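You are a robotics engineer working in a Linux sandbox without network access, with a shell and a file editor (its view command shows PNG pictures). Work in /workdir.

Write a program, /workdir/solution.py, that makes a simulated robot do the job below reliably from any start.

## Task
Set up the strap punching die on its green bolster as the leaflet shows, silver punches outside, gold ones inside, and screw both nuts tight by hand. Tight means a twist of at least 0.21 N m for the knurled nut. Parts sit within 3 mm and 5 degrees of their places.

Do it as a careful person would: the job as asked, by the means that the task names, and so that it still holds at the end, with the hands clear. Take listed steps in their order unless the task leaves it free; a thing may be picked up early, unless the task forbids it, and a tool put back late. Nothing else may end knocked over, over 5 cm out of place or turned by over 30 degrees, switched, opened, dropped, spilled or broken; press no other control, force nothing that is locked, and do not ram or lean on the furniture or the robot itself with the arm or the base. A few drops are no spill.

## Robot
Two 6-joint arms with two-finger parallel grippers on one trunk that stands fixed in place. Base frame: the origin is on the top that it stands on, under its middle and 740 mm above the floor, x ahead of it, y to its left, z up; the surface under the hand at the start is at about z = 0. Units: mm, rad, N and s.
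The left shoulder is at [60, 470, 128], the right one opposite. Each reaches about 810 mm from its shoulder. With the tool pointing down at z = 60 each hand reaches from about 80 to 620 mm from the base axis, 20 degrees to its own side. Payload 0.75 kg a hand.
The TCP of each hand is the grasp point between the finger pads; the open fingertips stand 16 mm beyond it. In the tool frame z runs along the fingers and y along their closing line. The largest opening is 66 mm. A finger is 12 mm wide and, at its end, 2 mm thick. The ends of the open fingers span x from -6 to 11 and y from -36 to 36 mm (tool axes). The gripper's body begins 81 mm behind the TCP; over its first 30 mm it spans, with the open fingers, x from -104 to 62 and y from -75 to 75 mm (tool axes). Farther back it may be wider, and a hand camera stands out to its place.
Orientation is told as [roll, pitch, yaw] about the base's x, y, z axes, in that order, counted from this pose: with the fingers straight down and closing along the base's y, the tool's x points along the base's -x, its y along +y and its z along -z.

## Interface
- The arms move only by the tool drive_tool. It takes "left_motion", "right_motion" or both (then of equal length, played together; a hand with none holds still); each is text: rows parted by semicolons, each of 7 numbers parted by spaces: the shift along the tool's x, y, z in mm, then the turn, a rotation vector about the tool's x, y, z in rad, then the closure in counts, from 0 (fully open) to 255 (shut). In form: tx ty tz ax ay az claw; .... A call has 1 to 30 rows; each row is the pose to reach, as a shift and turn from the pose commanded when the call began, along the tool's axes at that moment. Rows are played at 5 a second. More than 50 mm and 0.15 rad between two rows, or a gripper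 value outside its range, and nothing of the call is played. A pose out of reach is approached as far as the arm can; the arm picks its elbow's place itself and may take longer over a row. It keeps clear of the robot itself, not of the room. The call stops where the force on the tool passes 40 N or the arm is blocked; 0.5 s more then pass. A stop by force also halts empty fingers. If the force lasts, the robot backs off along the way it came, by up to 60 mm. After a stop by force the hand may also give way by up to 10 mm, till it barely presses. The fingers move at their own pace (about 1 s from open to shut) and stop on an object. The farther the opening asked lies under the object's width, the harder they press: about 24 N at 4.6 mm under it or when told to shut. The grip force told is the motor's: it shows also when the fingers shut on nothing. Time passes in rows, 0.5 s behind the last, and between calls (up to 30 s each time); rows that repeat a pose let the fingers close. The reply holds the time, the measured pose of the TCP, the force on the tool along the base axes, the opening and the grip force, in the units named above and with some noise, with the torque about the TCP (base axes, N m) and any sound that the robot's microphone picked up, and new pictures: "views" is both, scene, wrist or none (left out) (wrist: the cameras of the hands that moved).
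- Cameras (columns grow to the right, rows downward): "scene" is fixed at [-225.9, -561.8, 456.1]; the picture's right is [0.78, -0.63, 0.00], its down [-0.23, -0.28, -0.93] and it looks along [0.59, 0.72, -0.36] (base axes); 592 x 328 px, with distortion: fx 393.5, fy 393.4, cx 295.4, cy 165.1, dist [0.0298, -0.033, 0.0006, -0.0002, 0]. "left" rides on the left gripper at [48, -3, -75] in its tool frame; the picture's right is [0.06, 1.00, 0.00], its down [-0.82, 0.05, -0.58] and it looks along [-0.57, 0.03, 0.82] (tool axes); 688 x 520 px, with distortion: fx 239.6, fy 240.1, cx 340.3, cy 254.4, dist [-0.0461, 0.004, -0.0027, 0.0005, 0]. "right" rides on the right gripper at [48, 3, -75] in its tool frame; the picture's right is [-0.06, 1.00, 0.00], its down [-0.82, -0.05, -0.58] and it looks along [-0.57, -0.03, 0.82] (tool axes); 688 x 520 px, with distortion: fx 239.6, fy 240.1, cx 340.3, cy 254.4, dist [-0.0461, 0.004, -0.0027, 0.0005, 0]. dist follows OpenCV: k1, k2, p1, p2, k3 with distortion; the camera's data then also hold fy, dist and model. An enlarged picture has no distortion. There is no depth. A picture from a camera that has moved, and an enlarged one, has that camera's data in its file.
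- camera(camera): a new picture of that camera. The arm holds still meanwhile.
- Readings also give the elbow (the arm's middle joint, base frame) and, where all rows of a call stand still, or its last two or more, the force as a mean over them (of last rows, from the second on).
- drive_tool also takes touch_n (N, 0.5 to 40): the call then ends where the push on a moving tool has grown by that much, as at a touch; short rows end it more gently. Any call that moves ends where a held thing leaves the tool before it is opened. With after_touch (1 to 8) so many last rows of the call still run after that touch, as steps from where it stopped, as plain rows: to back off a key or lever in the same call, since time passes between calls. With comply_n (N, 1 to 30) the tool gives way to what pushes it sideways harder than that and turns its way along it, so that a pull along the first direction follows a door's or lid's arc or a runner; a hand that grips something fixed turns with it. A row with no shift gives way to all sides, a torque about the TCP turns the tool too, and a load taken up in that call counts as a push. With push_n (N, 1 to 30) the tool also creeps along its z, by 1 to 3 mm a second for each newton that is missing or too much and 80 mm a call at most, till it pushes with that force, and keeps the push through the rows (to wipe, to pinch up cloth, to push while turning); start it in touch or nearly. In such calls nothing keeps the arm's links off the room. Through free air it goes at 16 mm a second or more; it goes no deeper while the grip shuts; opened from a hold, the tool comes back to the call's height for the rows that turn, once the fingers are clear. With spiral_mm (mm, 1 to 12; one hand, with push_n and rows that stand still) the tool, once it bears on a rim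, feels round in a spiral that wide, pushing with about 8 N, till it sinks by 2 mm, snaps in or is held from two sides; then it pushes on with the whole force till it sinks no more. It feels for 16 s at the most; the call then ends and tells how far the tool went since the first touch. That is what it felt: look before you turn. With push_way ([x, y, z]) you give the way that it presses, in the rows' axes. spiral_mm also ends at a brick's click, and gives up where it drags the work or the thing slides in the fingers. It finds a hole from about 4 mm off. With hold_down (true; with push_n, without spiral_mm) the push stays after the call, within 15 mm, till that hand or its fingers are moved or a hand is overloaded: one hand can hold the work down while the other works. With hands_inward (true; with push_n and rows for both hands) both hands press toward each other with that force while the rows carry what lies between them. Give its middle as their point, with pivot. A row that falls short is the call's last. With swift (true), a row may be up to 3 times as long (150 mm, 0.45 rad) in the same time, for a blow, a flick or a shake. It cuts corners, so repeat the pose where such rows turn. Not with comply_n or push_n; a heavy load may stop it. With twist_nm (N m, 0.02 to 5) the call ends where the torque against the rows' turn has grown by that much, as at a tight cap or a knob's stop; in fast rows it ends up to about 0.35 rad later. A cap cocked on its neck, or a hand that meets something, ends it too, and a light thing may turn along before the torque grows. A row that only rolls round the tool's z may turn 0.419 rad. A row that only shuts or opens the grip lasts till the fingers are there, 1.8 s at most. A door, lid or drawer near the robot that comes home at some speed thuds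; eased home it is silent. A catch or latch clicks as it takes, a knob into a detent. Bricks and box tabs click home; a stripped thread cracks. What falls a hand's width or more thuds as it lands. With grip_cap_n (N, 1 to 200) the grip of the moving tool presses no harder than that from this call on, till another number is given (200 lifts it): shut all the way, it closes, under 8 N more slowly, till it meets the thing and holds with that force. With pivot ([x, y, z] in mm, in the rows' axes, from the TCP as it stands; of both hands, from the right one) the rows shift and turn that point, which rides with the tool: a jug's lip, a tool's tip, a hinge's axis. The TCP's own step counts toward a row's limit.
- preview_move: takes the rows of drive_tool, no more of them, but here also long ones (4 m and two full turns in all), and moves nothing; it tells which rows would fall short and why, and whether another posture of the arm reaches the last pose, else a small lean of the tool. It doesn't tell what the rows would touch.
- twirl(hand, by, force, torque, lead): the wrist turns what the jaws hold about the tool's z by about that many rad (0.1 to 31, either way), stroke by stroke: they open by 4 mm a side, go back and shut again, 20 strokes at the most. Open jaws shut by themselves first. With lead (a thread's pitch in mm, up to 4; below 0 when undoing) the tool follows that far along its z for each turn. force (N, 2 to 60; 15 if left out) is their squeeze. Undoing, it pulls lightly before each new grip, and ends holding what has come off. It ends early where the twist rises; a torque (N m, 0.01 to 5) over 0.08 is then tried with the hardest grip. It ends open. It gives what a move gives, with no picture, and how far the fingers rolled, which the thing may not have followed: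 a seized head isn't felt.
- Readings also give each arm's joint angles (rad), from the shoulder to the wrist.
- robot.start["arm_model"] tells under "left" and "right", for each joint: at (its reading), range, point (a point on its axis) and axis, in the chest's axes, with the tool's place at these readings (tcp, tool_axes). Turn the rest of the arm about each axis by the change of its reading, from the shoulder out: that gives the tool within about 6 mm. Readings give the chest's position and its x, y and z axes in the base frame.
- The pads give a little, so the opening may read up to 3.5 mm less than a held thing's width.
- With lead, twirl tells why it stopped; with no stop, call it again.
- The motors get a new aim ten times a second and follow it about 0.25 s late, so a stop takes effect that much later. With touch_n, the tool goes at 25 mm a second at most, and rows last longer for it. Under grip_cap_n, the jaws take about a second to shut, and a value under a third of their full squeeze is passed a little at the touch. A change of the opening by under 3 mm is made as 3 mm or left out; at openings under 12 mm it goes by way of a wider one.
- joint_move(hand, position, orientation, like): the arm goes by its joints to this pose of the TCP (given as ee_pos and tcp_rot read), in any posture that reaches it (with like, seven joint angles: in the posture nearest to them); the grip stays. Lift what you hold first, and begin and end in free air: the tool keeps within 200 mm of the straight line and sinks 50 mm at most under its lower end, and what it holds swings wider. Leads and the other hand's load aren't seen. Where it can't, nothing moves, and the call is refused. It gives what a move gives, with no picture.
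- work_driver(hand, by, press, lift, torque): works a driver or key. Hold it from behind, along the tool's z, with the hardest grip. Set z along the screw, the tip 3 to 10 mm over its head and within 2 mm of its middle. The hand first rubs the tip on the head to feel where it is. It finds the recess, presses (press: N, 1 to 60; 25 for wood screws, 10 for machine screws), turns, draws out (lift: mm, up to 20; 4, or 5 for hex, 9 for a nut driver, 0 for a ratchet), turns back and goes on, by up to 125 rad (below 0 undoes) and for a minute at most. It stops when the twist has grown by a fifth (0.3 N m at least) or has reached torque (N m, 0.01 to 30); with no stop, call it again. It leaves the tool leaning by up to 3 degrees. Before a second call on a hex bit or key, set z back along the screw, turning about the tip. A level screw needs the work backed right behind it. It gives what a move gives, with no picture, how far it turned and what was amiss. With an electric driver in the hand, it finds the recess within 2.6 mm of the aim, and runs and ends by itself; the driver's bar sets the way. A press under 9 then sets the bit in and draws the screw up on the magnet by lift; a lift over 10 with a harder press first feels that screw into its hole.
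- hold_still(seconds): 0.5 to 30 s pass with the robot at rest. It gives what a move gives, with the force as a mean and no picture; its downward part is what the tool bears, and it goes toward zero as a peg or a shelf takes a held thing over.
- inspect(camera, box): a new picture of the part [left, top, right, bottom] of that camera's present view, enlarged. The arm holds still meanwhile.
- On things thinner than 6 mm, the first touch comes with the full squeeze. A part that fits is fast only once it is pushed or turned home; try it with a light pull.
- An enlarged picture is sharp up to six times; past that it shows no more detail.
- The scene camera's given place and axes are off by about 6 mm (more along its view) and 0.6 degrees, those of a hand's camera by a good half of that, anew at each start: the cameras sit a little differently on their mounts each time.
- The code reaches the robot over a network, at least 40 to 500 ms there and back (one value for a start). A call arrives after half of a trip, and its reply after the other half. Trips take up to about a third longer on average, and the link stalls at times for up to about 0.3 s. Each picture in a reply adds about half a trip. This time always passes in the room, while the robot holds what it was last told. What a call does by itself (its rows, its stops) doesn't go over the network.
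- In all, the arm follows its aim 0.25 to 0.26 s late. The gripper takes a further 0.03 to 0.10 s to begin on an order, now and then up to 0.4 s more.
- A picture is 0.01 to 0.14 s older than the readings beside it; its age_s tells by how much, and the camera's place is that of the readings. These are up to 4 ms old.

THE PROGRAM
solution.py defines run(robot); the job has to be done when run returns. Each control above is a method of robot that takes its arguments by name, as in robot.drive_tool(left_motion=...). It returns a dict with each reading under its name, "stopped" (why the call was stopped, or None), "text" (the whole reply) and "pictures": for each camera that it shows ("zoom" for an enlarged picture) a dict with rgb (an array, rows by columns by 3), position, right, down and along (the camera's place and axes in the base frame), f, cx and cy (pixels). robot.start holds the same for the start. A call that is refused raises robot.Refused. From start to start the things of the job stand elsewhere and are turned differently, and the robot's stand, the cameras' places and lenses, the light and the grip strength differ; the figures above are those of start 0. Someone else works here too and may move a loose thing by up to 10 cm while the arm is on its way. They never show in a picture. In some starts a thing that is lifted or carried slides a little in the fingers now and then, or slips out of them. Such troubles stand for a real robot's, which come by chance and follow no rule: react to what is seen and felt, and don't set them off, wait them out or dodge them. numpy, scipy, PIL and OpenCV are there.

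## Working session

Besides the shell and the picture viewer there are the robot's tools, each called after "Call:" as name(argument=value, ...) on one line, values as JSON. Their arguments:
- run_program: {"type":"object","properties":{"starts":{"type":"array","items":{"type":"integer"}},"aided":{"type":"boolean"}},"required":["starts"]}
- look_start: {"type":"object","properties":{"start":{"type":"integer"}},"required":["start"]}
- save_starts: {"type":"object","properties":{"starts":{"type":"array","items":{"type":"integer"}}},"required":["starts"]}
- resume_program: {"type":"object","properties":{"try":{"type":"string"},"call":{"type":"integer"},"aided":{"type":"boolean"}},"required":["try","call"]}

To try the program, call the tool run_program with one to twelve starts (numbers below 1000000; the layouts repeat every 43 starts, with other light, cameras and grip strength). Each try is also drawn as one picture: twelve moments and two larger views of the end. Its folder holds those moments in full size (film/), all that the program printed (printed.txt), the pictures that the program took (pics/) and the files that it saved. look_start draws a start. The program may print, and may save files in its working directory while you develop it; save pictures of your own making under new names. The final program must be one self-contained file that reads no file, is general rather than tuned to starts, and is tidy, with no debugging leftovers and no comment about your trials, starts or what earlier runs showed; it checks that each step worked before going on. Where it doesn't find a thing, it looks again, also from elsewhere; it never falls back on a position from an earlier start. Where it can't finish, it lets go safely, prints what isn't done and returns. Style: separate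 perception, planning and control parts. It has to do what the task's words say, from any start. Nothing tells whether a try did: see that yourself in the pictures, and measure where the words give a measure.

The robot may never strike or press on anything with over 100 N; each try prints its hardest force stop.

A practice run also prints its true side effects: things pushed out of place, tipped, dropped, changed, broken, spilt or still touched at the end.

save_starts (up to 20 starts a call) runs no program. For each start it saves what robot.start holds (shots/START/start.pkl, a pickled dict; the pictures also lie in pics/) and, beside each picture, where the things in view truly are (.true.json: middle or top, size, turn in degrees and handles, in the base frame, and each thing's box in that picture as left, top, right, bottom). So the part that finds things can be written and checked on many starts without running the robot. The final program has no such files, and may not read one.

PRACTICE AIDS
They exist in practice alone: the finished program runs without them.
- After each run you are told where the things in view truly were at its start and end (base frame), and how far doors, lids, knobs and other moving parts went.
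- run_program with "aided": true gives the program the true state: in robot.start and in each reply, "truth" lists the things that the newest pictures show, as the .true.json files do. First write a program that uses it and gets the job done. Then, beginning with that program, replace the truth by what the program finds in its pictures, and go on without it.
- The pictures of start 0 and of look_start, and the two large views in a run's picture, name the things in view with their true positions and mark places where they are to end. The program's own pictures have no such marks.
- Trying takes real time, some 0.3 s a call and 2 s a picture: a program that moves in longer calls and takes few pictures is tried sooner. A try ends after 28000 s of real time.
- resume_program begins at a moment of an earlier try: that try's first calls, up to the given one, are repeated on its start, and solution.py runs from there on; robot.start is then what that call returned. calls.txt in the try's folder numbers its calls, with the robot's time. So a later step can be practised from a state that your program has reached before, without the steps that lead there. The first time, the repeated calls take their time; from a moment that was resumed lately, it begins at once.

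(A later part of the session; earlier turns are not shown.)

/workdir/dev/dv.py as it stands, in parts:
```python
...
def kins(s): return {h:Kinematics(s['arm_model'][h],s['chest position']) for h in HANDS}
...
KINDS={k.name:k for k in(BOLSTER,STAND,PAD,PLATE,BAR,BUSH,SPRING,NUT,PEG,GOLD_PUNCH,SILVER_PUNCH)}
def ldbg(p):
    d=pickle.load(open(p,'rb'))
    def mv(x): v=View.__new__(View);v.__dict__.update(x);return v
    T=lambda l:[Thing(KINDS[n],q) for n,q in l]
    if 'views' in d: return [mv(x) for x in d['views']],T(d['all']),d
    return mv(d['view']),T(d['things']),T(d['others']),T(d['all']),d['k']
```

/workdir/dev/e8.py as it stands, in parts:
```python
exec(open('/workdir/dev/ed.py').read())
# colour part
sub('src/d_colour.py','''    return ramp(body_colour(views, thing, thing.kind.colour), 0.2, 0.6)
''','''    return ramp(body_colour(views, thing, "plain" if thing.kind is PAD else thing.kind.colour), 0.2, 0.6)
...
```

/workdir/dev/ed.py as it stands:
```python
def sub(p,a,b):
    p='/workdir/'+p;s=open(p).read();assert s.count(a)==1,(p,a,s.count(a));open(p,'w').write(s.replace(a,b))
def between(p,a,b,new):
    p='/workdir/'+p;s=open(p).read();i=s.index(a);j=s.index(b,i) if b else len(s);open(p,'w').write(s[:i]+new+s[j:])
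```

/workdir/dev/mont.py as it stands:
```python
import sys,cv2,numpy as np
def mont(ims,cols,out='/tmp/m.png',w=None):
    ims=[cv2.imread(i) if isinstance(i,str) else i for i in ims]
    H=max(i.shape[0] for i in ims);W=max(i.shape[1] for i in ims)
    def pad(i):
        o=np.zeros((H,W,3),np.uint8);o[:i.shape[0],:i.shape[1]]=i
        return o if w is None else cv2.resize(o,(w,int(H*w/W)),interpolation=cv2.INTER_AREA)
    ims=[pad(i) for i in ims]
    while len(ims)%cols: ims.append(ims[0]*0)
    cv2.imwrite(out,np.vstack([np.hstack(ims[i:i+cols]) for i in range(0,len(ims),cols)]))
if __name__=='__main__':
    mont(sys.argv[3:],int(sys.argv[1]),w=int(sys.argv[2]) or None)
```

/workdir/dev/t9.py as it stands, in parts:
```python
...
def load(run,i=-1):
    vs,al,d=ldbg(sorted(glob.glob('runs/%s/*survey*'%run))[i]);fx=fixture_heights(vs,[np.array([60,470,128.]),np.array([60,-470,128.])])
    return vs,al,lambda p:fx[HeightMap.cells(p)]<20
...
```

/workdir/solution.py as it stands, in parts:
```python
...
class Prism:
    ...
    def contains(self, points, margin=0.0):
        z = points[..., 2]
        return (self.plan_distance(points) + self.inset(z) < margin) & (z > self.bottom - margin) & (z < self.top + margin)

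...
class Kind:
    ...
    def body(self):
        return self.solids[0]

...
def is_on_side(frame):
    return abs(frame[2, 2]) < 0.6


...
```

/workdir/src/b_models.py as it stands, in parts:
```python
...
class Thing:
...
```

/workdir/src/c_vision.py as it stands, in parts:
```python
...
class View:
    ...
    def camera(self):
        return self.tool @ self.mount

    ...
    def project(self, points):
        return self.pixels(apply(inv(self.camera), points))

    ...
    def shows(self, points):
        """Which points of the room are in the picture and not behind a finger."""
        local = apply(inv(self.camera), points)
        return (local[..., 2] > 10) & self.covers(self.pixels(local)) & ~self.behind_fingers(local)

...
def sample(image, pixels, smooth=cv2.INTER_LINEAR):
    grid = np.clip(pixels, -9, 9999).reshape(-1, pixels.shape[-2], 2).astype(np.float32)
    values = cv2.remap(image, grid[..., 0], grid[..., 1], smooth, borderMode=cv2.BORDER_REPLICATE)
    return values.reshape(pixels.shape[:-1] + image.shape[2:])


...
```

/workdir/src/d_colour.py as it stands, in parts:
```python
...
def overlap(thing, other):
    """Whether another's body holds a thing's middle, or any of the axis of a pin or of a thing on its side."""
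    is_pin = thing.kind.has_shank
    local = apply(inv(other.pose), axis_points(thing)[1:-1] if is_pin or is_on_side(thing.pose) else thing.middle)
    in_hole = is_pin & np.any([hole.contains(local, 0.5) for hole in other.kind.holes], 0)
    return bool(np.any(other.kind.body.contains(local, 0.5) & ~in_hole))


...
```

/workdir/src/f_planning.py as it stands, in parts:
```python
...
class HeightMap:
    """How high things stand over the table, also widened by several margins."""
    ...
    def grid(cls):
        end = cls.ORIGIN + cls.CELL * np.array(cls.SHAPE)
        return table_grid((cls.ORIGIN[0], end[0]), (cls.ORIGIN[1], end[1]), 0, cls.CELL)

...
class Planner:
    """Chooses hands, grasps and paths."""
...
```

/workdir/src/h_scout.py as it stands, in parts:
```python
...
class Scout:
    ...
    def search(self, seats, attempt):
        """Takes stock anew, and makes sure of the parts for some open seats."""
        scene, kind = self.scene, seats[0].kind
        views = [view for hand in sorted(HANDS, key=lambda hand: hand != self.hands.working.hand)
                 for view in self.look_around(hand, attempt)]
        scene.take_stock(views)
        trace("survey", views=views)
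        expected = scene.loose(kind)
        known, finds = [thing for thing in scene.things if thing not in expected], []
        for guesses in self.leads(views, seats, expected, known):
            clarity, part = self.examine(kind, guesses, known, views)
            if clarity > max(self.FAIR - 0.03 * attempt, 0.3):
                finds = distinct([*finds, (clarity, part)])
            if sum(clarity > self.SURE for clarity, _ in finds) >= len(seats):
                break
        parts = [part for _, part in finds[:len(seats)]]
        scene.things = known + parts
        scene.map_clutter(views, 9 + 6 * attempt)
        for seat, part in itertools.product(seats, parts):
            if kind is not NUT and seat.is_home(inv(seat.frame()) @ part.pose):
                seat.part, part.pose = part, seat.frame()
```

```bash
cd /workdir && cat > /tmp/e.py <<'E'
exec(open('/workdir/dev/ed.py').read())
sub('src/d_colour.py','np.any(other.kind.body.contains(local, 0.5) & ~in_hole)','np.any(other.kind.body.contains(local, 2 if is_on_side(thing.pose) else 0.5) & ~in_hole)')
sub('src/h_scout.py','max(self.FAIR - 0.03 * attempt, 0.3)','max(self.FAIR - 0.03 * attempt, 0.25)')
E
python3 /tmp/e.py; python3 /tmp/a.py; python3 dev/t15.py 2>&1 | cut -c1-200 | grep -v ^runs; python3 dev/build.py dev/harness.py && python3 -c "exec(open('solution.py').read())" && cp -r src keep/src_019
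```

```text
[array([ 335., -246.,    8.]), array([ 235., -117.,   22.]), array([271., 200.,   8.])]
0.3141067922115326 [[   0.48   -0.     -0.88  355.87]
 [   0.88    0.      0.48 -257.84]
 [  -0.     -1.      0.      8.  ]
 [   0.      0.      0.      1.  ]]
r c16.9 lean 24>24 to [106. -89.   8.] tilt 90
r c0.4 lean 35>54 to [ 325. -306.   30.] tilt 0 seat
r c1.1 lean 0>0 to [355. -20.   8.] tilt 0 seat
[[0, 0, 0, 0, 0, 0], [-34, -34, -34, -34, -34, -34], [31, 31, 31, 31, 31, 31], [0, 0, 0, 0, 0, 0], [34, 34, 34, 34, 34, 34], [-31, -31, -31, -31, -31, -31]]
   spacer bush 1 [357. 414.  12.] 90 6s 2s l c4.6 lean 0>0 to [285. 247.  12.] tilt 90 | l c0.4 lean 35>54 to [ 135. -165.    0.] tilt 0 | l c2.8 lean 24>24 to [315. 130.  22.] tilt 0 seat
   gauge peg 3 [214. -20.  22.] 0 9s 0s r c0.2 lean 0>0 to [359. -71.   8.] tilt 0 seat
   spacer bush 2 [211. -17.  12.] 90 4s 1s l c2.0 lean 36>54 to [125.  45.   0.] tilt 0 | r c0.7 lean 0>0 to [317. -23.  22.] tilt 0 seat
   silver punch 19 [ 306. -260.   48.] 0 30s 0s r c0.5 lean 0>0 to [316. -66.  30.] tilt 0 seat
   gold punch 6 [ 217. -176.    8.] 84 32s 0s l c0.8 lean 39>45 to [316. -98.  30.] tilt 0 seat
   spacer bush 2 [183. -54.  12.] 90 6s 2s r c4.9 lean 0>0 to [156.  54.  12.] tilt 90 | l c0.5 lean 35>54 to [  90. -105.    0.] tilt 0 | r c0.7 lean 0>0 to [317. -26.  22.] tilt 0 seat
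   silver punch 21 [ 275. -264.   48.] 0 37s 0s r c0.5 lean 0>0 to [317. -65.  30.] tilt 0 seat
   silver punch 21 [ 295. -410.   52.] 84 37s 0s r c5.1 lean 48>35 to [317. -65.  30.] tilt 0 seat
   gauge peg 5 [ 253. -412.   52.] 90 14s 4s r c7.8 lean 24>24 to [106. -89.   8.] tilt 90 | r c0.3 lean 35>54 to [ 313. -352.   30.] tilt 0 seat | r c0.2 lean 0>0 to [359. -74.   8.] tilt 0 seat
   gold punch 7 [  99. -213.    8.] 84 24s 2s r c6.6 lean 5>5 to [ 386. -371.    3.] tilt 84 | r c0.3 lean 39>45 to [317. -97.  30.] tilt 0 seat
```

Call:
run_program(starts=[23,24,26,27,38,39])

```text
start 23: the program ran to its end; ended at 1290 s after 724 calls; force stops 0; side effects: none; picture: runs/019_start23/film.png
truly, at the start (base frame, mm): cutting pad middle [132.0, 106.0, 6.0], turned 109.0 degrees; guide plate middle [430.0, 412.0, 6.0], turned 100.0 degrees; striker bar middle [428.0, 126.0, 5.0], turned 113.0 degrees; wide hole punch middle [459.0, -70.0, 34.0], turned -99.0 degrees; fine hole punch middle [452.0, -114.0, 34.0], turned -99.0 degrees; fine hole punch middle [410.0, -62.0, 34.0], turned -99.0 degrees; wide hole punch middle [395.0, -149.0, 34.0], turned -99.0 degrees; gauge peg middle [403.0, -105.0, 45.0], turned -99.0 degrees; spacer bush middle [340.0, 316.0, 8.0], turned 154.0 degrees; die spring middle [254.0, 306.0, 20.0], turned -156.0 degrees; gauge peg middle [445.0, -157.0, 45.0], turned -99.0 degrees; spacer bush middle [157.0, 252.0, 8.0], turned 60.0 degrees; die spring middle [282.0, 359.0, 20.0], turned 115.0 degrees; knurled nut middle [145.0, -31.0, 8.0], turned 104.0 degrees; knurled nut middle [134.0, -187.0, 8.0], turned 111.0 degrees; punch stand middle [427.0, -109.0, 22.0], turned -99.0 degrees
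truly, at the end (base frame, mm): cutting pad middle [315.0, 90.0, 24.0], turned 90.0 degrees; guide plate middle [315.0, 89.0, 44.0], turned 90.0 degrees; striker bar middle [315.0, 90.0, 95.0], turned 90.0 degrees; wide hole punch middle [316.0, 42.0, 59.0], turned -59.0 degrees; gauge peg middle [357.0, 130.0, 23.0], turned -164.0 degrees; spacer bush middle [315.0, 2.0, 30.0], turned 109.0 degrees; die spring middle [316.0, 178.0, 70.0], turned -112.0 degrees; gauge peg middle [357.0, 50.0, 23.0], turned -29.0 degrees; die spring middle [315.0, 1.0, 70.0], turned 82.0 degrees; knurled nut middle [315.0, 178.0, 107.0], turned 118.0 degrees; knurled nut middle [315.0, 2.0, 107.0], turned -67.0 degrees; slotted loop middle [260.0, -440.0, 24.0], turned 0.0 degrees; slotted loop middle [260.0, -380.0, 24.0], turned 1.0 degrees; slotted loop middle [350.0, -440.0, 24.0], turned -2.0 degrees; slotted loop middle [350.0, -380.0, 24.0], turned -1.0 degrees; loop rest middle [305.0, -380.0, 9.0], turned -90.0 degrees
Setback: the left arm did not arrive: stopped in row 7 (left hand): the held thing left the tool; the commanded pose is now the measured one
The die is set up and both nuts are tight.
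real 2283 s, cpu 80 s, 401 MB

start 24: the program ran to its end; ended at 1450 s after 819 calls; force stops 0; side effects: none; picture: runs/019_start24/film.png
truly, at the start (base frame, mm): cutting pad middle [118.0, 270.0, 6.0], turned 167.0 degrees; guide plate middle [324.0, 252.0, 6.0], turned -94.0 degrees; striker bar middle [481.0, -91.0, 5.0], turned -90.0 degrees; wide hole punch middle [376.0, -181.0, 34.0], turned -103.0 degrees; fine hole punch middle [367.0, -224.0, 34.0], turned -103.0 degrees; fine hole punch middle [328.0, -170.0, 34.0], turned -103.0 degrees; wide hole punch middle [308.0, -256.0, 34.0], turned -103.0 degrees; gauge peg middle [318.0, -213.0, 45.0], turned -103.0 degrees; spacer bush middle [253.0, -94.0, 8.0], turned -145.0 degrees; die spring middle [230.0, 144.0, 20.0], turned -60.0 degrees; gauge peg middle [357.0, -267.0, 45.0], turned -103.0 degrees; spacer bush middle [406.0, -81.0, 8.0], turned -166.0 degrees; die spring middle [398.0, 333.0, 20.0], turned 99.0 degrees; knurled nut middle [129.0, -112.0, 8.0], turned 111.0 degrees; knurled nut middle [231.0, -239.0, 8.0], turned 9.0 degrees; punch stand middle [342.0, -219.0, 22.0], turned -103.0 degrees
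truly, at the end (base frame, mm): cutting pad middle [316.0, -11.0, 24.0], turned 90.0 degrees; guide plate middle [315.0, -10.0, 44.0], turned -90.0 degrees; striker bar middle [315.0, -11.0, 95.0], turned -90.0 degrees; wide hole punch middle [316.0, 38.0, 59.0], turned -75.0 degrees; fine hole punch middle [315.0, -26.0, 59.0], turned -89.0 degrees; fine hole punch middle [315.0, 6.0, 59.0], turned -47.0 degrees; wide hole punch middle [315.0, -58.0, 59.0], turned -59.0 degrees; gauge peg middle [357.0, -50.0, 23.0], turned -148.0 degrees; die spring middle [316.0, -97.0, 70.0], turned -39.0 degrees; gauge peg middle [357.0, 30.0, 23.0], turned -142.0 degrees; spacer bush middle [315.0, -98.0, 30.0], turned -57.0 degrees; die spring middle [315.0, 77.0, 70.0], turned 37.0 degrees; knurled nut middle [315.0, 78.0, 107.0], turned 147.0 degrees; knurled nut middle [315.0, -98.0, 107.0], turned 51.0 degrees; slotted loop middle [260.0, -420.0, 24.0], turned -1.0 degrees; slotted loop middle [260.0, -480.0, 24.0], turned 1.0 degrees
Setback: the striker bar cannot be reached
Setback: the striker bar cannot be reached
Setback: the striker bar cannot be reached
Setback: the striker bar cannot be reached
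The die is set up and both nuts are tight.
real 2490 s, cpu 123 s, 406 MB

start 26: the program ran to its end; ended at 1424 s after 690 calls; force stops 0; side effects: none; picture: runs/019_start26/film.png
truly, at the start (base frame, mm): cutting pad middle [25.0, 157.0, 6.0], turned -115.0 degrees; guide plate middle [414.0, 117.0, 6.0], turned -95.0 degrees; striker bar middle [384.0, -150.0, 5.0], turned -96.0 degrees; wide hole punch middle [255.0, -112.0, 34.0], turned -79.0 degrees; fine hole punch middle [263.0, -156.0, 34.0], turned -79.0 degrees; fine hole punch middle [205.0, -122.0, 34.0], turned -79.0 degrees; wide hole punch middle [222.0, -208.0, 34.0], turned -79.0 degrees; gauge peg middle [214.0, -165.0, 45.0], turned -79.0 degrees; spacer bush middle [233.0, 363.0, 8.0], turned -173.0 degrees; die spring middle [374.0, 412.0, 20.0], turned -133.0 degrees; gauge peg middle [271.0, -199.0, 45.0], turned -79.0 degrees; spacer bush middle [215.0, 104.0, 8.0], turned 74.0 degrees; die spring middle [272.0, 288.0, 20.0], turned 48.0 degrees; knurled nut middle [218.0, 51.0, 8.0], turned 139.0 degrees; knurled nut middle [136.0, 14.0, 8.0], turned 31.0 degrees; slotted loop middle [260.0, -440.0, 24.0], turned 0.0 degrees
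truly, at the end (base frame, mm): cutting pad middle [315.0, 90.0, 24.0], turned 90.0 degrees; guide plate middle [315.0, 90.0, 44.0], turned 90.0 degrees; striker bar middle [315.0, 90.0, 95.0], turned -90.0 degrees; wide hole punch middle [316.0, 137.0, 59.0], turned 75.0 degrees; fine hole punch middle [315.0, 74.0, 59.0], turned -89.0 degrees; fine hole punch middle [315.0, 105.0, 59.0], turned -122.0 degrees; wide hole punch middle [316.0, 41.0, 59.0], turned -46.0 degrees; gauge peg middle [357.0, 130.0, 23.0], turned -150.0 degrees; spacer bush middle [315.0, 178.0, 30.0], turned 124.0 degrees; die spring middle [314.0, 2.0, 70.0], turned -172.0 degrees; gauge peg middle [357.0, 50.0, 23.0], turned -120.0 degrees; spacer bush middle [315.0, 2.0, 30.0], turned 29.0 degrees; die spring middle [315.0, 177.0, 70.0], turned 33.0 degrees; knurled nut middle [315.0, 178.0, 107.0], turned 101.0 degrees; knurled nut middle [315.0, 2.0, 107.0], turned 22.0 degrees; slotted loop middle [260.0, -440.0, 24.0], turned 0.0 degrees
Setback: the cutting pad is not where it was
The die is set up and both nuts are tight.
real 2330 s, cpu 83 s, 409 MB

start 27: the program ran to its end; ended at 1397 s after 710 calls; force stops 0; side effects: none; picture: runs/019_start27/film.png
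truly, at the start (base frame, mm): cutting pad middle [231.0, 273.0, 6.0], turned 85.0 degrees; guide plate middle [401.0, 316.0, 6.0], turned 91.0 degrees; striker bar middle [443.0, -67.0, 5.0], turned -68.0 degrees; wide hole punch middle [351.0, -145.0, 34.0], turned -96.0 degrees; fine hole punch middle [347.0, -188.0, 34.0], turned -96.0 degrees; fine hole punch middle [302.0, -139.0, 34.0], turned -96.0 degrees; wide hole punch middle [292.0, -227.0, 34.0], turned -96.0 degrees; gauge peg middle [297.0, -183.0, 45.0], turned -96.0 degrees; spacer bush middle [167.0, 101.0, 8.0], turned -82.0 degrees; die spring middle [349.0, 245.0, 20.0], turned 14.0 degrees; gauge peg middle [342.0, -232.0, 45.0], turned -96.0 degrees; spacer bush middle [198.0, 153.0, 8.0], turned -33.0 degrees; die spring middle [390.0, 173.0, 20.0], turned -143.0 degrees; knurled nut middle [221.0, -47.0, 8.0], turned -6.0 degrees; knurled nut middle [229.0, -118.0, 8.0], turned 54.0 degrees; punch stand middle [322.0, -186.0, 22.0], turned -96.0 degrees
truly, at the end (base frame, mm): cutting pad middle [315.0, 90.0, 24.0], turned 90.0 degrees; guide plate middle [315.0, 90.0, 44.0], turned 90.0 degrees; striker bar middle [315.0, 89.0, 95.0], turned -90.0 degrees; wide hole punch middle [315.0, 138.0, 59.0], turned -76.0 degrees; fine hole punch middle [315.0, 74.0, 59.0], turned -86.0 degrees; fine hole punch middle [315.0, 106.0, 59.0], turned -75.0 degrees; gauge peg middle [357.0, 130.0, 23.0], turned 179.0 degrees; spacer bush middle [315.0, 2.0, 30.0], turned 67.0 degrees; die spring middle [314.0, 1.0, 70.0], turned 39.0 degrees; gauge peg middle [357.0, 50.0, 23.0], turned -133.0 degrees; die spring middle [315.0, 177.0, 70.0], turned 170.0 degrees; knurled nut middle [315.0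, 178.0, 107.0], turned 72.0 degrees; knurled nut middle [315.0, 2.0, 107.0], turned -47.0 degrees; slotted loop middle [260.0, -440.0, 24.0], turned 0.0 degrees; slotted loop middle [260.0, -380.0, 24.0], turned 1.0 degrees; slotted loop middle [350.0, -440.0, 24.0], turned -2.0 degrees
Setback: the right arm did not arrive: stopped in row 6 (right hand): the held thing left the tool; the commanded pose is now the measured one
The die is set up and both nuts are tight.
real 2355 s, cpu 80 s, 397 MB

start 38: the program ran to its end; ended at 1336 s after 652 calls; force stops 0; side effects: none; picture: runs/019_start38/film.png
truly, at the start (base frame, mm): cutting pad middle [312.0, 366.0, 6.0], turned -170.0 degrees; guide plate middle [456.0, 194.0, 6.0], turned -93.0 degrees; striker bar middle [457.0, -137.0, 5.0], turned 98.0 degrees; wide hole punch middle [352.0, -196.0, 34.0], turned -91.0 degrees; fine hole punch middle [351.0, -240.0, 34.0], turned -91.0 degrees; fine hole punch middle [302.0, -195.0, 34.0], turned -91.0 degrees; wide hole punch middle [300.0, -283.0, 34.0], turned -91.0 degrees; gauge peg middle [301.0, -239.0, 45.0], turned -91.0 degrees; spacer bush middle [538.0, 248.0, 8.0], turned 175.0 degrees; die spring middle [353.0, 186.0, 20.0], turned -151.0 degrees; gauge peg middle [350.0, -284.0, 45.0], turned -91.0 degrees; spacer bush middle [397.0, 109.0, 8.0], turned 112.0 degrees; die spring middle [321.0, 282.0, 20.0], turned -146.0 degrees; knurled nut middle [207.0, -90.0, 8.0], turned 103.0 degrees; knurled nut middle [49.0, -117.0, 8.0], turned 23.0 degrees; punch stand middle [326.0, -240.0, 22.0], turned -91.0 degrees
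truly, at the end (base frame, mm): cutting pad middle [315.0, 40.0, 24.0], turned 90.0 degrees; guide plate middle [315.0, 40.0, 44.0], turned -90.0 degrees; striker bar middle [315.0, 39.0, 95.0], turned -90.0 degrees; wide hole punch middle [315.0, -7.0, 59.0], turned -60.0 degrees; gauge peg middle [357.0, 0.0, 23.0], turned -136.0 degrees; spacer bush middle [315.0, -48.0, 30.0], turned 143.0 degrees; die spring middle [315.0, 128.0, 70.0], turned -144.0 degrees; gauge peg middle [357.0, 80.0, 23.0], turned -121.0 degrees; die spring middle [315.0, -47.0, 70.0], turned -172.0 degrees; knurled nut middle [315.0, 128.0, 107.0], turned 135.0 degrees; knurled nut middle [315.0, -48.0, 107.0], turned 16.0 degrees; slotted loop middle [260.0, -430.0, 24.0], turned 1.0 degrees; slotted loop middle [260.0, -490.0, 24.0], turned 0.0 degrees; slotted loop middle [260.0, -370.0, 24.0], turned -1.0 degrees; slotted loop middle [350.0, -430.0, 24.0], turned -1.0 degrees; loop rest middle [305.0, -430.0, 9.0], turned -90.0 degrees
The die is set up and both nuts are tight.
real 2296 s, cpu 67 s, 320 MB

start 39: the program ran to its end; ended at 1316 s after 730 calls; force stops 0; side effects: none; picture: runs/019_start39/film.png
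truly, at the start (base frame, mm): cutting pad middle [285.0, 318.0, 6.0], turned 149.0 degrees; guide plate middle [452.0, 83.0, 6.0], turned -92.0 degrees; striker bar middle [464.0, -172.0, 5.0], turned 94.0 degrees; wide hole punch middle [378.0, -220.0, 34.0], turned -126.0 degrees; fine hole punch middle [352.0, -256.0, 34.0], turned -126.0 degrees; fine hole punch middle [338.0, -191.0, 34.0], turned -126.0 degrees; wide hole punch middle [285.0, -261.0, 34.0], turned -126.0 degrees; gauge peg middle [312.0, -226.0, 45.0], turned -126.0 degrees; spacer bush middle [551.0, 277.0, 8.0], turned 108.0 degrees; die spring middle [251.0, 28.0, 20.0], turned 28.0 degrees; gauge peg middle [326.0, -291.0, 45.0], turned -126.0 degrees; spacer bush middle [300.0, 178.0, 8.0], turned 77.0 degrees; die spring middle [190.0, 150.0, 20.0], turned -157.0 degrees; knurled nut middle [148.0, -122.0, 8.0], turned -38.0 degrees; knurled nut middle [172.0, -264.0, 8.0], turned -21.0 degrees; punch stand middle [332.0, -241.0, 22.0], turned -126.0 degrees
truly, at the end (base frame, mm): cutting pad middle [315.0, -10.0, 24.0], turned 90.0 degrees; guide plate middle [315.0, -11.0, 44.0], turned -90.0 degrees; striker bar middle [315.0, -11.0, 95.0], turned 90.0 degrees; fine hole punch middle [316.0, -26.0, 59.0], turned -105.0 degrees; gauge peg middle [357.0, 30.0, 23.0], turned 0.0 degrees; spacer bush middle [315.0, -98.0, 30.0], turned 40.0 degrees; die spring middle [315.0, -98.0, 70.0], turned 82.0 degrees; gauge peg middle [357.0, -50.0, 23.0], turned 30.0 degrees; knurled nut middle [315.0, 78.0, 107.0], turned -14.0 degrees; knurled nut middle [315.0, -98.0, 107.0], turned -10.0 degrees; slotted loop middle [260.0, -420.0, 24.0], turned -1.0 degrees; slotted loop middle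 [260.0, -480.0, 24.0], turned 1.0 degrees; slotted loop middle [350.0, -420.0, 24.0], turned 1.0 degrees; slotted loop middle [350.0, -480.0, 24.0], turned -1.0 degrees; slotted loop middle [260.0, -540.0, 24.0], turned 0.0 degrees; loop rest middle [305.0, -480.0, 9.0], turned -90.0 degrees
Setback: the right arm did not arrive: it fell short
The die is set up and both nuts are tight.
real 2180 s, cpu 98 s, 403 MB
```

```bash
cd /workdir && python3 dev/sum.py 019_start{23,24,26,27,38,39} | sed -E 's/(h[0-9]L?)+/h/g; s/ ck[0-9.]+\([^)]*\)//; s/^[0-9]+ t[0-9]+ //; s/ H[-0-9]+\/[0-9]+//; s/ p[0-9]p[0-9]p[0-9]h//; s/ n[-0-9.]+( n[-0-9.]+)+/ n../' | tr '\n' '|' | sed 's/|==/\n==/g'
```

```text
== 019_start23| S|pad l,0 c0.11 d4.5|peg r,11 c3.67 d0.4 h d6.8|peg l,35 c5.76 d4.5|bush l,0 c0.56 d3.9|bush l,0 c0.89 d1.8 h d11.5|plate l,0 c0.27 d3.5|punch r,11 c1.87 d1.8 h d9.8|punch l,24 c2.88 p5p5p5 [169:left arm did not arrive: stopped in row 7 (lef] S X0.55@406,-60,53/0.0|punch l,24 c2.88 d5.7|punch r,11 c1.26 d4.2|punch r,35 c4.75 d5.5|spring l,0 c0.56 d6.9|spring l,11 c1.14 d3.8|bar l,0 c0.55 d2.5 h d8.0|nut l,0 c0.43 d5.8|nut l c0.01 p6p6p5 n..! n-1.1 T0.43|nut r,0 c0.95 d3.9|nut l c0.70 p6p6p5 n..! n-0.1 T0.40
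== 019_start24| S|pad l,0 c0.23 d2.1 h d4.4|peg r,0 c0.95 d3.1|peg r,11 c3.97 d0.7 h d9.9|bush r,0 c0.66 d4.4|bush l,11 c7.86 d7.9|plate l,0 c1.23 d5.3|punch r,0 c0.02 d5.1|punch r,0 c1.09 d3.2|punch r,0 c0.10 d-2.3 h d-0.5 h d4.2|punch r,11 c1.18 d2.6|spring l,0 c0.46 d3.2|spring r,24 c3.04 d5.1|bar None cinf  [280:striker bar cannot be reached] S X0.58@486,-89,5/0.1|bar None cinf  [295:striker bar cannot be reached] S X0.57@486,-89,5/0.6|bar None cinf  [310:striker bar cannot be reached] S X0.57@486,-89,5/0.4|bar None cinf  [325:striker bar cannot be reached] S X0.57@486,-89,6/0.2|bar r,0 c20.9 DRAG p4p4p4|bar r,0 c0.57 d1.6 h d9.6|nut r,0 c0.47 d2.7|nut r c0.01 p6p6p4 n..! n0.5 T0.35|nut l,11 c1.16 d3.8|nut l c0.01 p6p6p4 n..! n-0.7 T0.37
== 019_start26| S|pad l,0 c1.81 p6p0 [18:cutting pad is not where it was] S X0.68@92,133,4/0.1|pad l,0 c0.83 d4.3|peg r,11 c3.67 d0.6 h d8.0|peg l,24 c4.76 d6.8|bush l,0 c0.47 d5.6|bush l,11 c1.15 d2.8|plate l,11 c9.12 d3.1|punch r,11 c1.89 d2.1 h d10.2|punch l,24 c2.31 d5.9|punch r,11 c1.25 d4.8|punch l,24 c3.56 d4.5|spring l,0 c0.44 d6.6|spring l,12 c1.14 d0.5 h d10.0|bar r,24 c2.79 d1.8 h d10.8|nut l,0 c0.59 d5.9|nut l c0.01 p6p5p4 n..! n-0.3 T0.33|nut r,0 c1.01 d1.1 h d6.3|nut r c0.88 p6p5p4 n..! n0.1 T0.33
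== 019_start27| S|pad l,0 c0.20 d2.0 h d4.9|peg r,11 c3.66 d3.2|peg l,35 c6.33 d3.6|bush l,0 c0.53 d8.0|bush l,0 c1.02 d7.2|plate l,0 c0.25 d5.4|punch r,11 c1.86 p4p4p5 [141:right arm did not arrive: stopped in row 6 (ri] S X0.51@301,-139,53/0.0 X0.51@346,-189,53/0.0|punch r,11 c1.86 d1.2 h d8.8|punch r,24 c3.27 d3.3|punch r,11 c1.27 d5.5|punch r,35 c6.00 d4.3|spring l,11 c1.31 d8.6|spring l,0 c2.04 d6.1|bar r,24 c3.24 d0.4 h d7.7|nut l,0 c0.54 d5.9|nut l c0.01 p6p6p4 n..! n-0.2 T0.37|nut r,0 c1.09 d3.4|nut l c0.78 p6p6p5 n..! n0.7 T0.40
== 019_start38| S|pad l,0 c0.17 d3.9|peg r,0 c1.60 d4.4|peg r,24 c7.35 d4.3|bush l,0 c1.06 d4.5|bush l,24 c5.56 d1.4 h d9.2|plate l,0 c0.63 d3.8|punch r,11 c0.80 d2.0 h d10.8|punch r,11 c1.86 d1.2 h d10.5|punch r,0 c0.22 d1.7 h d7.7|punch r,24 c2.86 d5.5|spring l,0 c0.94 d6.0|spring l,11 c2.10 d5.7|bar r,11 c2.17 d-0.3 h d4.5|nut r,0 c0.85 d4.8|nut r c0.00 p6p6p4 n..! n0.4 T0.34|nut l,11 c1.15 d6.5|nut l c0.02 p6p6p5 n..! n-0.4 T0.37
== 019_start39| S|pad l,0 c0.08 d3.4|peg r,0 c0.95 d3.9|peg r,0 c2.54 d2.5|bush l,0 c0.50 d4.9|bush l,24 c2.86 d3.2|plate l,0 c1.00 d1.7 h d9.3|punch r,0 c0.01 d2.5|punch r,0 c0.63 d0.7 h d7.5|punch r,0 c0.09 d4.1|punch r,11 c0.80 d2.3 h d7.1|spring l,0 c0.46 d2.7|spring r,0 c2.09 d6.5|bar r,0 c0.89 d1.7 h d6.9|nut r,0 c0.42 d5.0|nut r c0.01 p6p6p4 n..! n-1.1 T0.36|nut r,24 c5.21  [319:right arm did not arrive: it fell short] S X0.13@55,358,15/90. X0.16@312,86,109/0.0 X0.27@282,-31,37/90. X0.18@315,93,115/90. X0.66@144,-119,9/0.0|nut l,11 c1.21 d0.9 h d6.4|nut l c0.01 p6p6p5 n..! n-0.8 T0.38|
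```

```bash
cd /workdir && sed -n 312,330p runs/019_start39/trace.txt | cut -c1-190; N=$(grep "setback" runs/019_start39/trace.txt | sed -E 's/.* c([0-9]+) .*/\1/'); awk "/^== $((N-1)) /{p=1} /^== $((N+1)) /{p=0} p" runs/019_start39/replies.txt | grep -v "^left\|chest" | cut -c1-250; cat > /tmp/a.py <<'E'
exec(open('/workdir/dev/dv.py').read())
s=pickle.load(open(glob.glob('shots/*/start.pkl')[0],'rb'));K=kins(s);P=Planner(K)
d='runs/019_start24';fs=sorted(glob.glob(d+'/dbg_*_survey.pkl'));ims=[]
import zlib
for f in sorted(glob.glob(d+'/state_*.pkl'),key=lambda f:int(f.split('_')[-1][:-4]))[12:17:4]:
    st=pickle.loads(zlib.decompress(open(f,'rb').read()));T=[Thing(KINDS[n],p) for n,p in st['things']];H=HeightMap(st['bg'],T).heights
    ims.append(cv2.applyColorMap(np.clip(H*4,0,255).astype(np.uint8),cv2.COLORMAP_JET)[380:180:-1,480:160:-1].copy())
vs,al,dd=ldbg(fs[0]);g=HeightMap.grid();tot=np.zeros(g.shape);w=np.zeros(g.shape[:2])
for v in vs:
    s=v.camera[:3,3]-g;k=v.shows(g)*(s[...,2]/norm(s,axis=-1))**10;tot+=k[...,None]*sample(v.rgb,v.project(g));w+=k
ims.append((tot/(w[...,None]+1e-12)).astype(np.uint8)[380:180:-1,480:160:-1,::-1].copy())
mont(ims,2,w=640)
E
rm -f /tmp/m.png; python3 /tmp/a.py
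```

```text
312 c517 t891 miss miss=[-1.26 -0.66 -9.4 ]
313 c518 t894 miss miss=[-1.08 -1.05 -6.6 ]
314 c521 t900 twist twist=0.13 lag=28.58 roll=-2808.98 at=[310.42 -95.82 123.53] w=28.20
315 c522 t901 twist twist=0.31 lag=43.54 roll=-2803.93 at=[310.42 -95.82 123.53] w=28.20
316 c523 t902 twist twist=0.32 lag=43.37 roll=-2783.76 at=[310.42 -95.82 123.63] w=28.20
317 c524 t902 twist twist=0.36 lag=46.03 roll=-2766.43 at=[310.32 -95.83 123.63] w=28.20
318 c527 t906 plan kind=knurled nut y=88.00 cost=5.21 to=[310.44  81.02 100.  ] drag=False tilts=[0. 0.] how=('right', 24)
319 c529 t913 setback what=the right arm did not arrive: it fell short
320 c558 t952 found kind=punch stand scores=[(0.99, 328, -238), (0.49, 270, -490), (0.26, 515, -615)]
321 c558 t952 slot empty=1.00 shapes=[0.4  0.26 0.26] gold=0.00 at=[ 282.03 -259.19   30.  ]
322 c558 t952 slot empty=1.00 shapes=[0.31 0.35 0.35] gold=0.00 at=[ 308.02 -223.69   30.  ]
323 c558 t952 slot empty=1.00 shapes=[0.32 0.24 0.24] gold=0.00 at=[ 334.01 -188.19   30.  ]
324 c558 t952 slot empty=0.98 shapes=[0.31 0.29 0.29] gold=0.00 at=[ 322.37 -288.73   30.  ]
325 c558 t952 slot empty=1.00 shapes=[0.24 0.28 0.28] gold=0.00 at=[ 348.36 -253.23   30.  ]
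326 c558 t952 slot empty=1.00 shapes=[0.22 0.25 0.25] gold=0.04 at=[ 374.36 -217.73   30.  ]
327 c558 t952 found kind=knurled nut scores=[(0.39, 52, 363), (0.25, 24, -360), (0.24, 21, 363)]
328 c558 t952 survey 
329 c565 t970 exam clarity=0.13 at=[ 55.23 357.63  14.8 ] tilt=90.00
330 c565 t970 exam clarity=0.13 at=[ 55.23 357.63  14.8 ] tilt=90.00
== 528 drive_tool {'right_motion': '..', 'views': 'none'}
clock: 911.1
right_ee_pos: [41.7, -302.0, 174.9]
right_tcp_rot: [0.089, 0.363, 2.092]
right_force: [-1.1, 7.3, 0.6]
right_wrist_torque: [0.23, 0.13, -0.01]
right_grip_width: 66.0
right_finger_force: 0.0
right_joint angles: [1.73, -0.363, 0.0, 2.164, -0.042, 1.71, -0.346]
right_elbow: [67.9, -519.8, 429.9]
right joints allow a turn about the tool's z of: [3.316, -2.618]
== 529 drive_tool {'right_motion': '..', 'views': 'none'}
clock: 913.4
right_ee_pos: [36.6, -350.3, 105.9]
right_tcp_rot: [-0.052, 0.438, 1.818]
right_force: [-1.1, 0.2, 3.7]
right_wrist_torque: [-0.24, -0.06, -0.02]
right_grip_width: 66.0
right_finger_force: 0.1
right_joint angles: [1.836, -0.387, 0.0, 2.45, -0.044, 1.517, 0.019]
right_elbow: [75.0, -526.0, 428.2]
right hand out of reach, approached as far as the arm can: row 9 (row 9: the arm would meet the robot's body; short by 7.0 mm and 0.0 rad)
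right joints allow a turn about the tool's z of: [2.967, -2.967]
```

View /tmp/m.png

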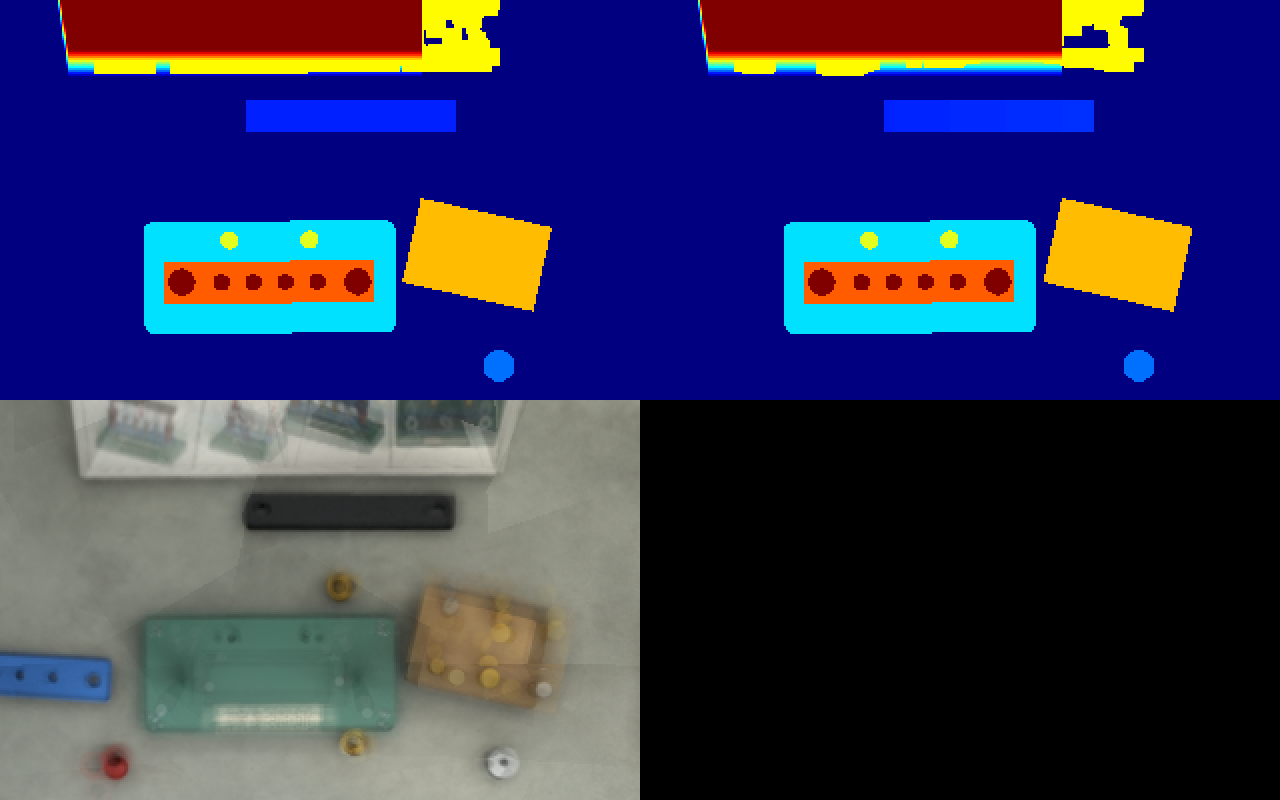

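```bash
cd /workdir; wc -l src/*.py; cat dev/build.py; cat src/h_scout.py
```

```text
   139 src/a_geometry.py
   180 src/b_models.py
   322 src/c_vision.py
   301 src/d_colour.py
   106 src/e_calibration.py
   430 src/f_planning.py
   222 src/g_control.py
   133 src/h_scout.py
   334 src/i_handler.py
   110 src/j_job.py
  2277 total
import sys,glob
# usage: build.py [-u letters] extra files...
a=sys.argv[1:];use=None
if a and a[0]=='-u': use=a[1];a=a[2:]
fs=[f for f in sorted(glob.glob('/workdir/src/*.py')) if use is None or f.split('/')[-1][0] in use]
open('/workdir/solution.py','w').write('\n\n'.join(open(f).read() for f in fs+a))
# ======================================================================================
# Looking for things
# ======================================================================================


class Scene:
    """What is where."""

    def __init__(self):
        self.bolster = Thing(BOLSTER, np.eye(4))
        self.steps = die_steps(self.bolster)
        self.things = []
        self.fixtures = self.background = None

    @property
    def seats(self):
        return [seat for step in self.steps for seat in step]

    @property
    def fixed(self):
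        return [self.bolster] + [seat.part for seat in self.seats if seat.part]

    def loose(self, kind):
        return [thing for thing in self.things if thing.kind is kind and thing not in self.fixed]

    def others(self, part):
        return [thing for thing in self.things if thing is not part]

    def is_free(self, points):
        return self.fixtures[HeightMap.cells(points)] < 20

    def heights(self, without=None):
        return HeightMap(self.background, self.others(without)) if self.things else None

    def source(self, part):
        """The station where a part is now."""
        lowest = thing_points(part, 4.0)[:, 2].min()
        return Station(part.pose, max(35, self.heights(part).top_under(part) + 10 - lowest))

    def take_stock(self, views):
        wanted = [seat.kind for seat in self.seats if not seat.part]
        self.things = self.fixed + take_inventory(views, wanted, self.fixed, self.is_free)
        self.map_clutter(views)

    def map_clutter(self, views, halo=9.0):
        self.background = np.maximum(self.fixtures, clutter_heights(views, self.things, halo))


class Scout:
    """Takes the hands' cameras round the table and keeps the scene up to date."""

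    CLOSE_LOOKS, MOST_LEADS, SURE, FAIR = 3, 5, 0.42, 0.36

    def __init__(self, hands, planner, calibration, scene):
        self.hands, self.planner, self.calibration, self.scene = hands, planner, calibration, scene
        self.first_views = []

    def look_around(self, hand, variant):
        return [self.hands.go(hand, tool).look() for tool in self.planner.survey_poses(hand, variant)]

    def first_look(self, arm, variant):
        """Looks round, and learns from that how the camera sits on the hand and renders colours."""
        views = self.look_around(arm.hand, variant)
        self.calibration.add_fingers(views)
        arm.tint = table_tint([self.calibration.correct(view) for view in views])
        for view in views:
            view.tint = arm.tint
        return views

    def get_bearings(self):
        """Finds the bolster, calibrates both arms on it and takes stock of the table."""
        arms = self.hands.arms.values()
        for arm in arms:
            arm.anchor()
            self.hands.park(arm)
        for variant in range(len(self.planner.SURVEY_VARIANTS)):
            views = [view for arm in arms for view in self.first_look(arm, variant)]
            if calibrate_on_bolster(self.calibration, views):
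                break
        else:
            raise Setback("the bolster was not found")
        for hand in HANDS[::-1]:
            views += [self.hands.go(hand, tool).look() for tool in self.planner.viewpoints(hand, self.calibration.bolster)]
        calibrate_on_bolster(self.calibration, views)
        self.first_views = views
        self.scene.bolster.pose = self.calibration.bolster
        self.scene.fixtures = fixture_heights(views, [arm.kinematics.shoulder for arm in arms])
        self.scene.take_stock(views)
        trace("survey", views=views)

    def examine(self, kind, guesses, known, survey):
        """Looks at a place from several sides; gives how plainly a part shows in one of the poses, and that part."""
        middle, heights, views = Thing(kind, guesses[0]).middle, self.scene.heights(), []
        hand = self.planner.nearer_hand(middle)
        for tool in self.planner.viewpoints(hand, pose(position=middle - EZ * BOLSTER_TOP)):
            if len(views) < self.CLOSE_LOOKS and heights.gripper_clearance(tool, FULL_OPENING) >= 10:
                arm = self.hands.go(hand, tool)
                view = arm.look()
                views.append(arm.look(view.box_round(middle, 0.5)) if kind.is_round else view)
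        clarity, part = best_guess(views or survey, kind, guesses, known)
        for view in views: trace("exam", view=view, things=[part] if part else [], others=known, clarity=float(clarity), at=part and part.middle, tilt=part and np.degrees(tilt_of(part.pose)))
        return clarity, part

    def leads(self, views, seats, expected, known):
        """Where the parts of some seats may be: where they seem to stand, in their seats, in the stand, or astray."""
        kind = seats[0].kind
        yield from (poses_like(part) for part in expected)
        yield from (seat.poses_on_the_way() for seat in seats)
        holes = empty_holes(kind, self.scene.loose(STAND), self.scene.heights())
        yield from [[hole.frame() for hole in holes]] if holes else []
        yield from stray_leads(views, self.first_views, kind, known, self.scene.is_free)[:self.MOST_LEADS]

    def search(self, seats, attempt):
        """Takes stock anew, and makes sure of the parts for some open seats."""
        scene, kind = self.scene, seats[0].kind
        views = [view for hand in sorted(HANDS, key=lambda hand: hand != self.hands.working.hand)
                 for view in self.look_around(hand, attempt)]
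        scene.take_stock(views)
        trace("survey", views=views)
        expected = scene.loose(kind)
        known, finds = [thing for thing in scene.things if thing not in expected], []
        for guesses in self.leads(views, seats, expected, known):
            clarity, part = self.examine(kind, guesses, known, views)
            if clarity > max(self.FAIR - 0.03 * attempt, 0.25):
                finds = distinct([*finds, (clarity, part)])
            if sum(clarity > self.SURE for clarity, _ in finds) >= len(seats):
                break
        parts = [part for _, part in finds[:len(seats)]]
        scene.things = known + parts
        scene.map_clutter(views, 9 + 6 * attempt)
        for seat, part in itertools.product(seats, parts):
            if kind is not NUT and seat.is_home(inv(seat.frame()) @ part.pose):
                seat.part, part.pose = part, seat.frame()
```

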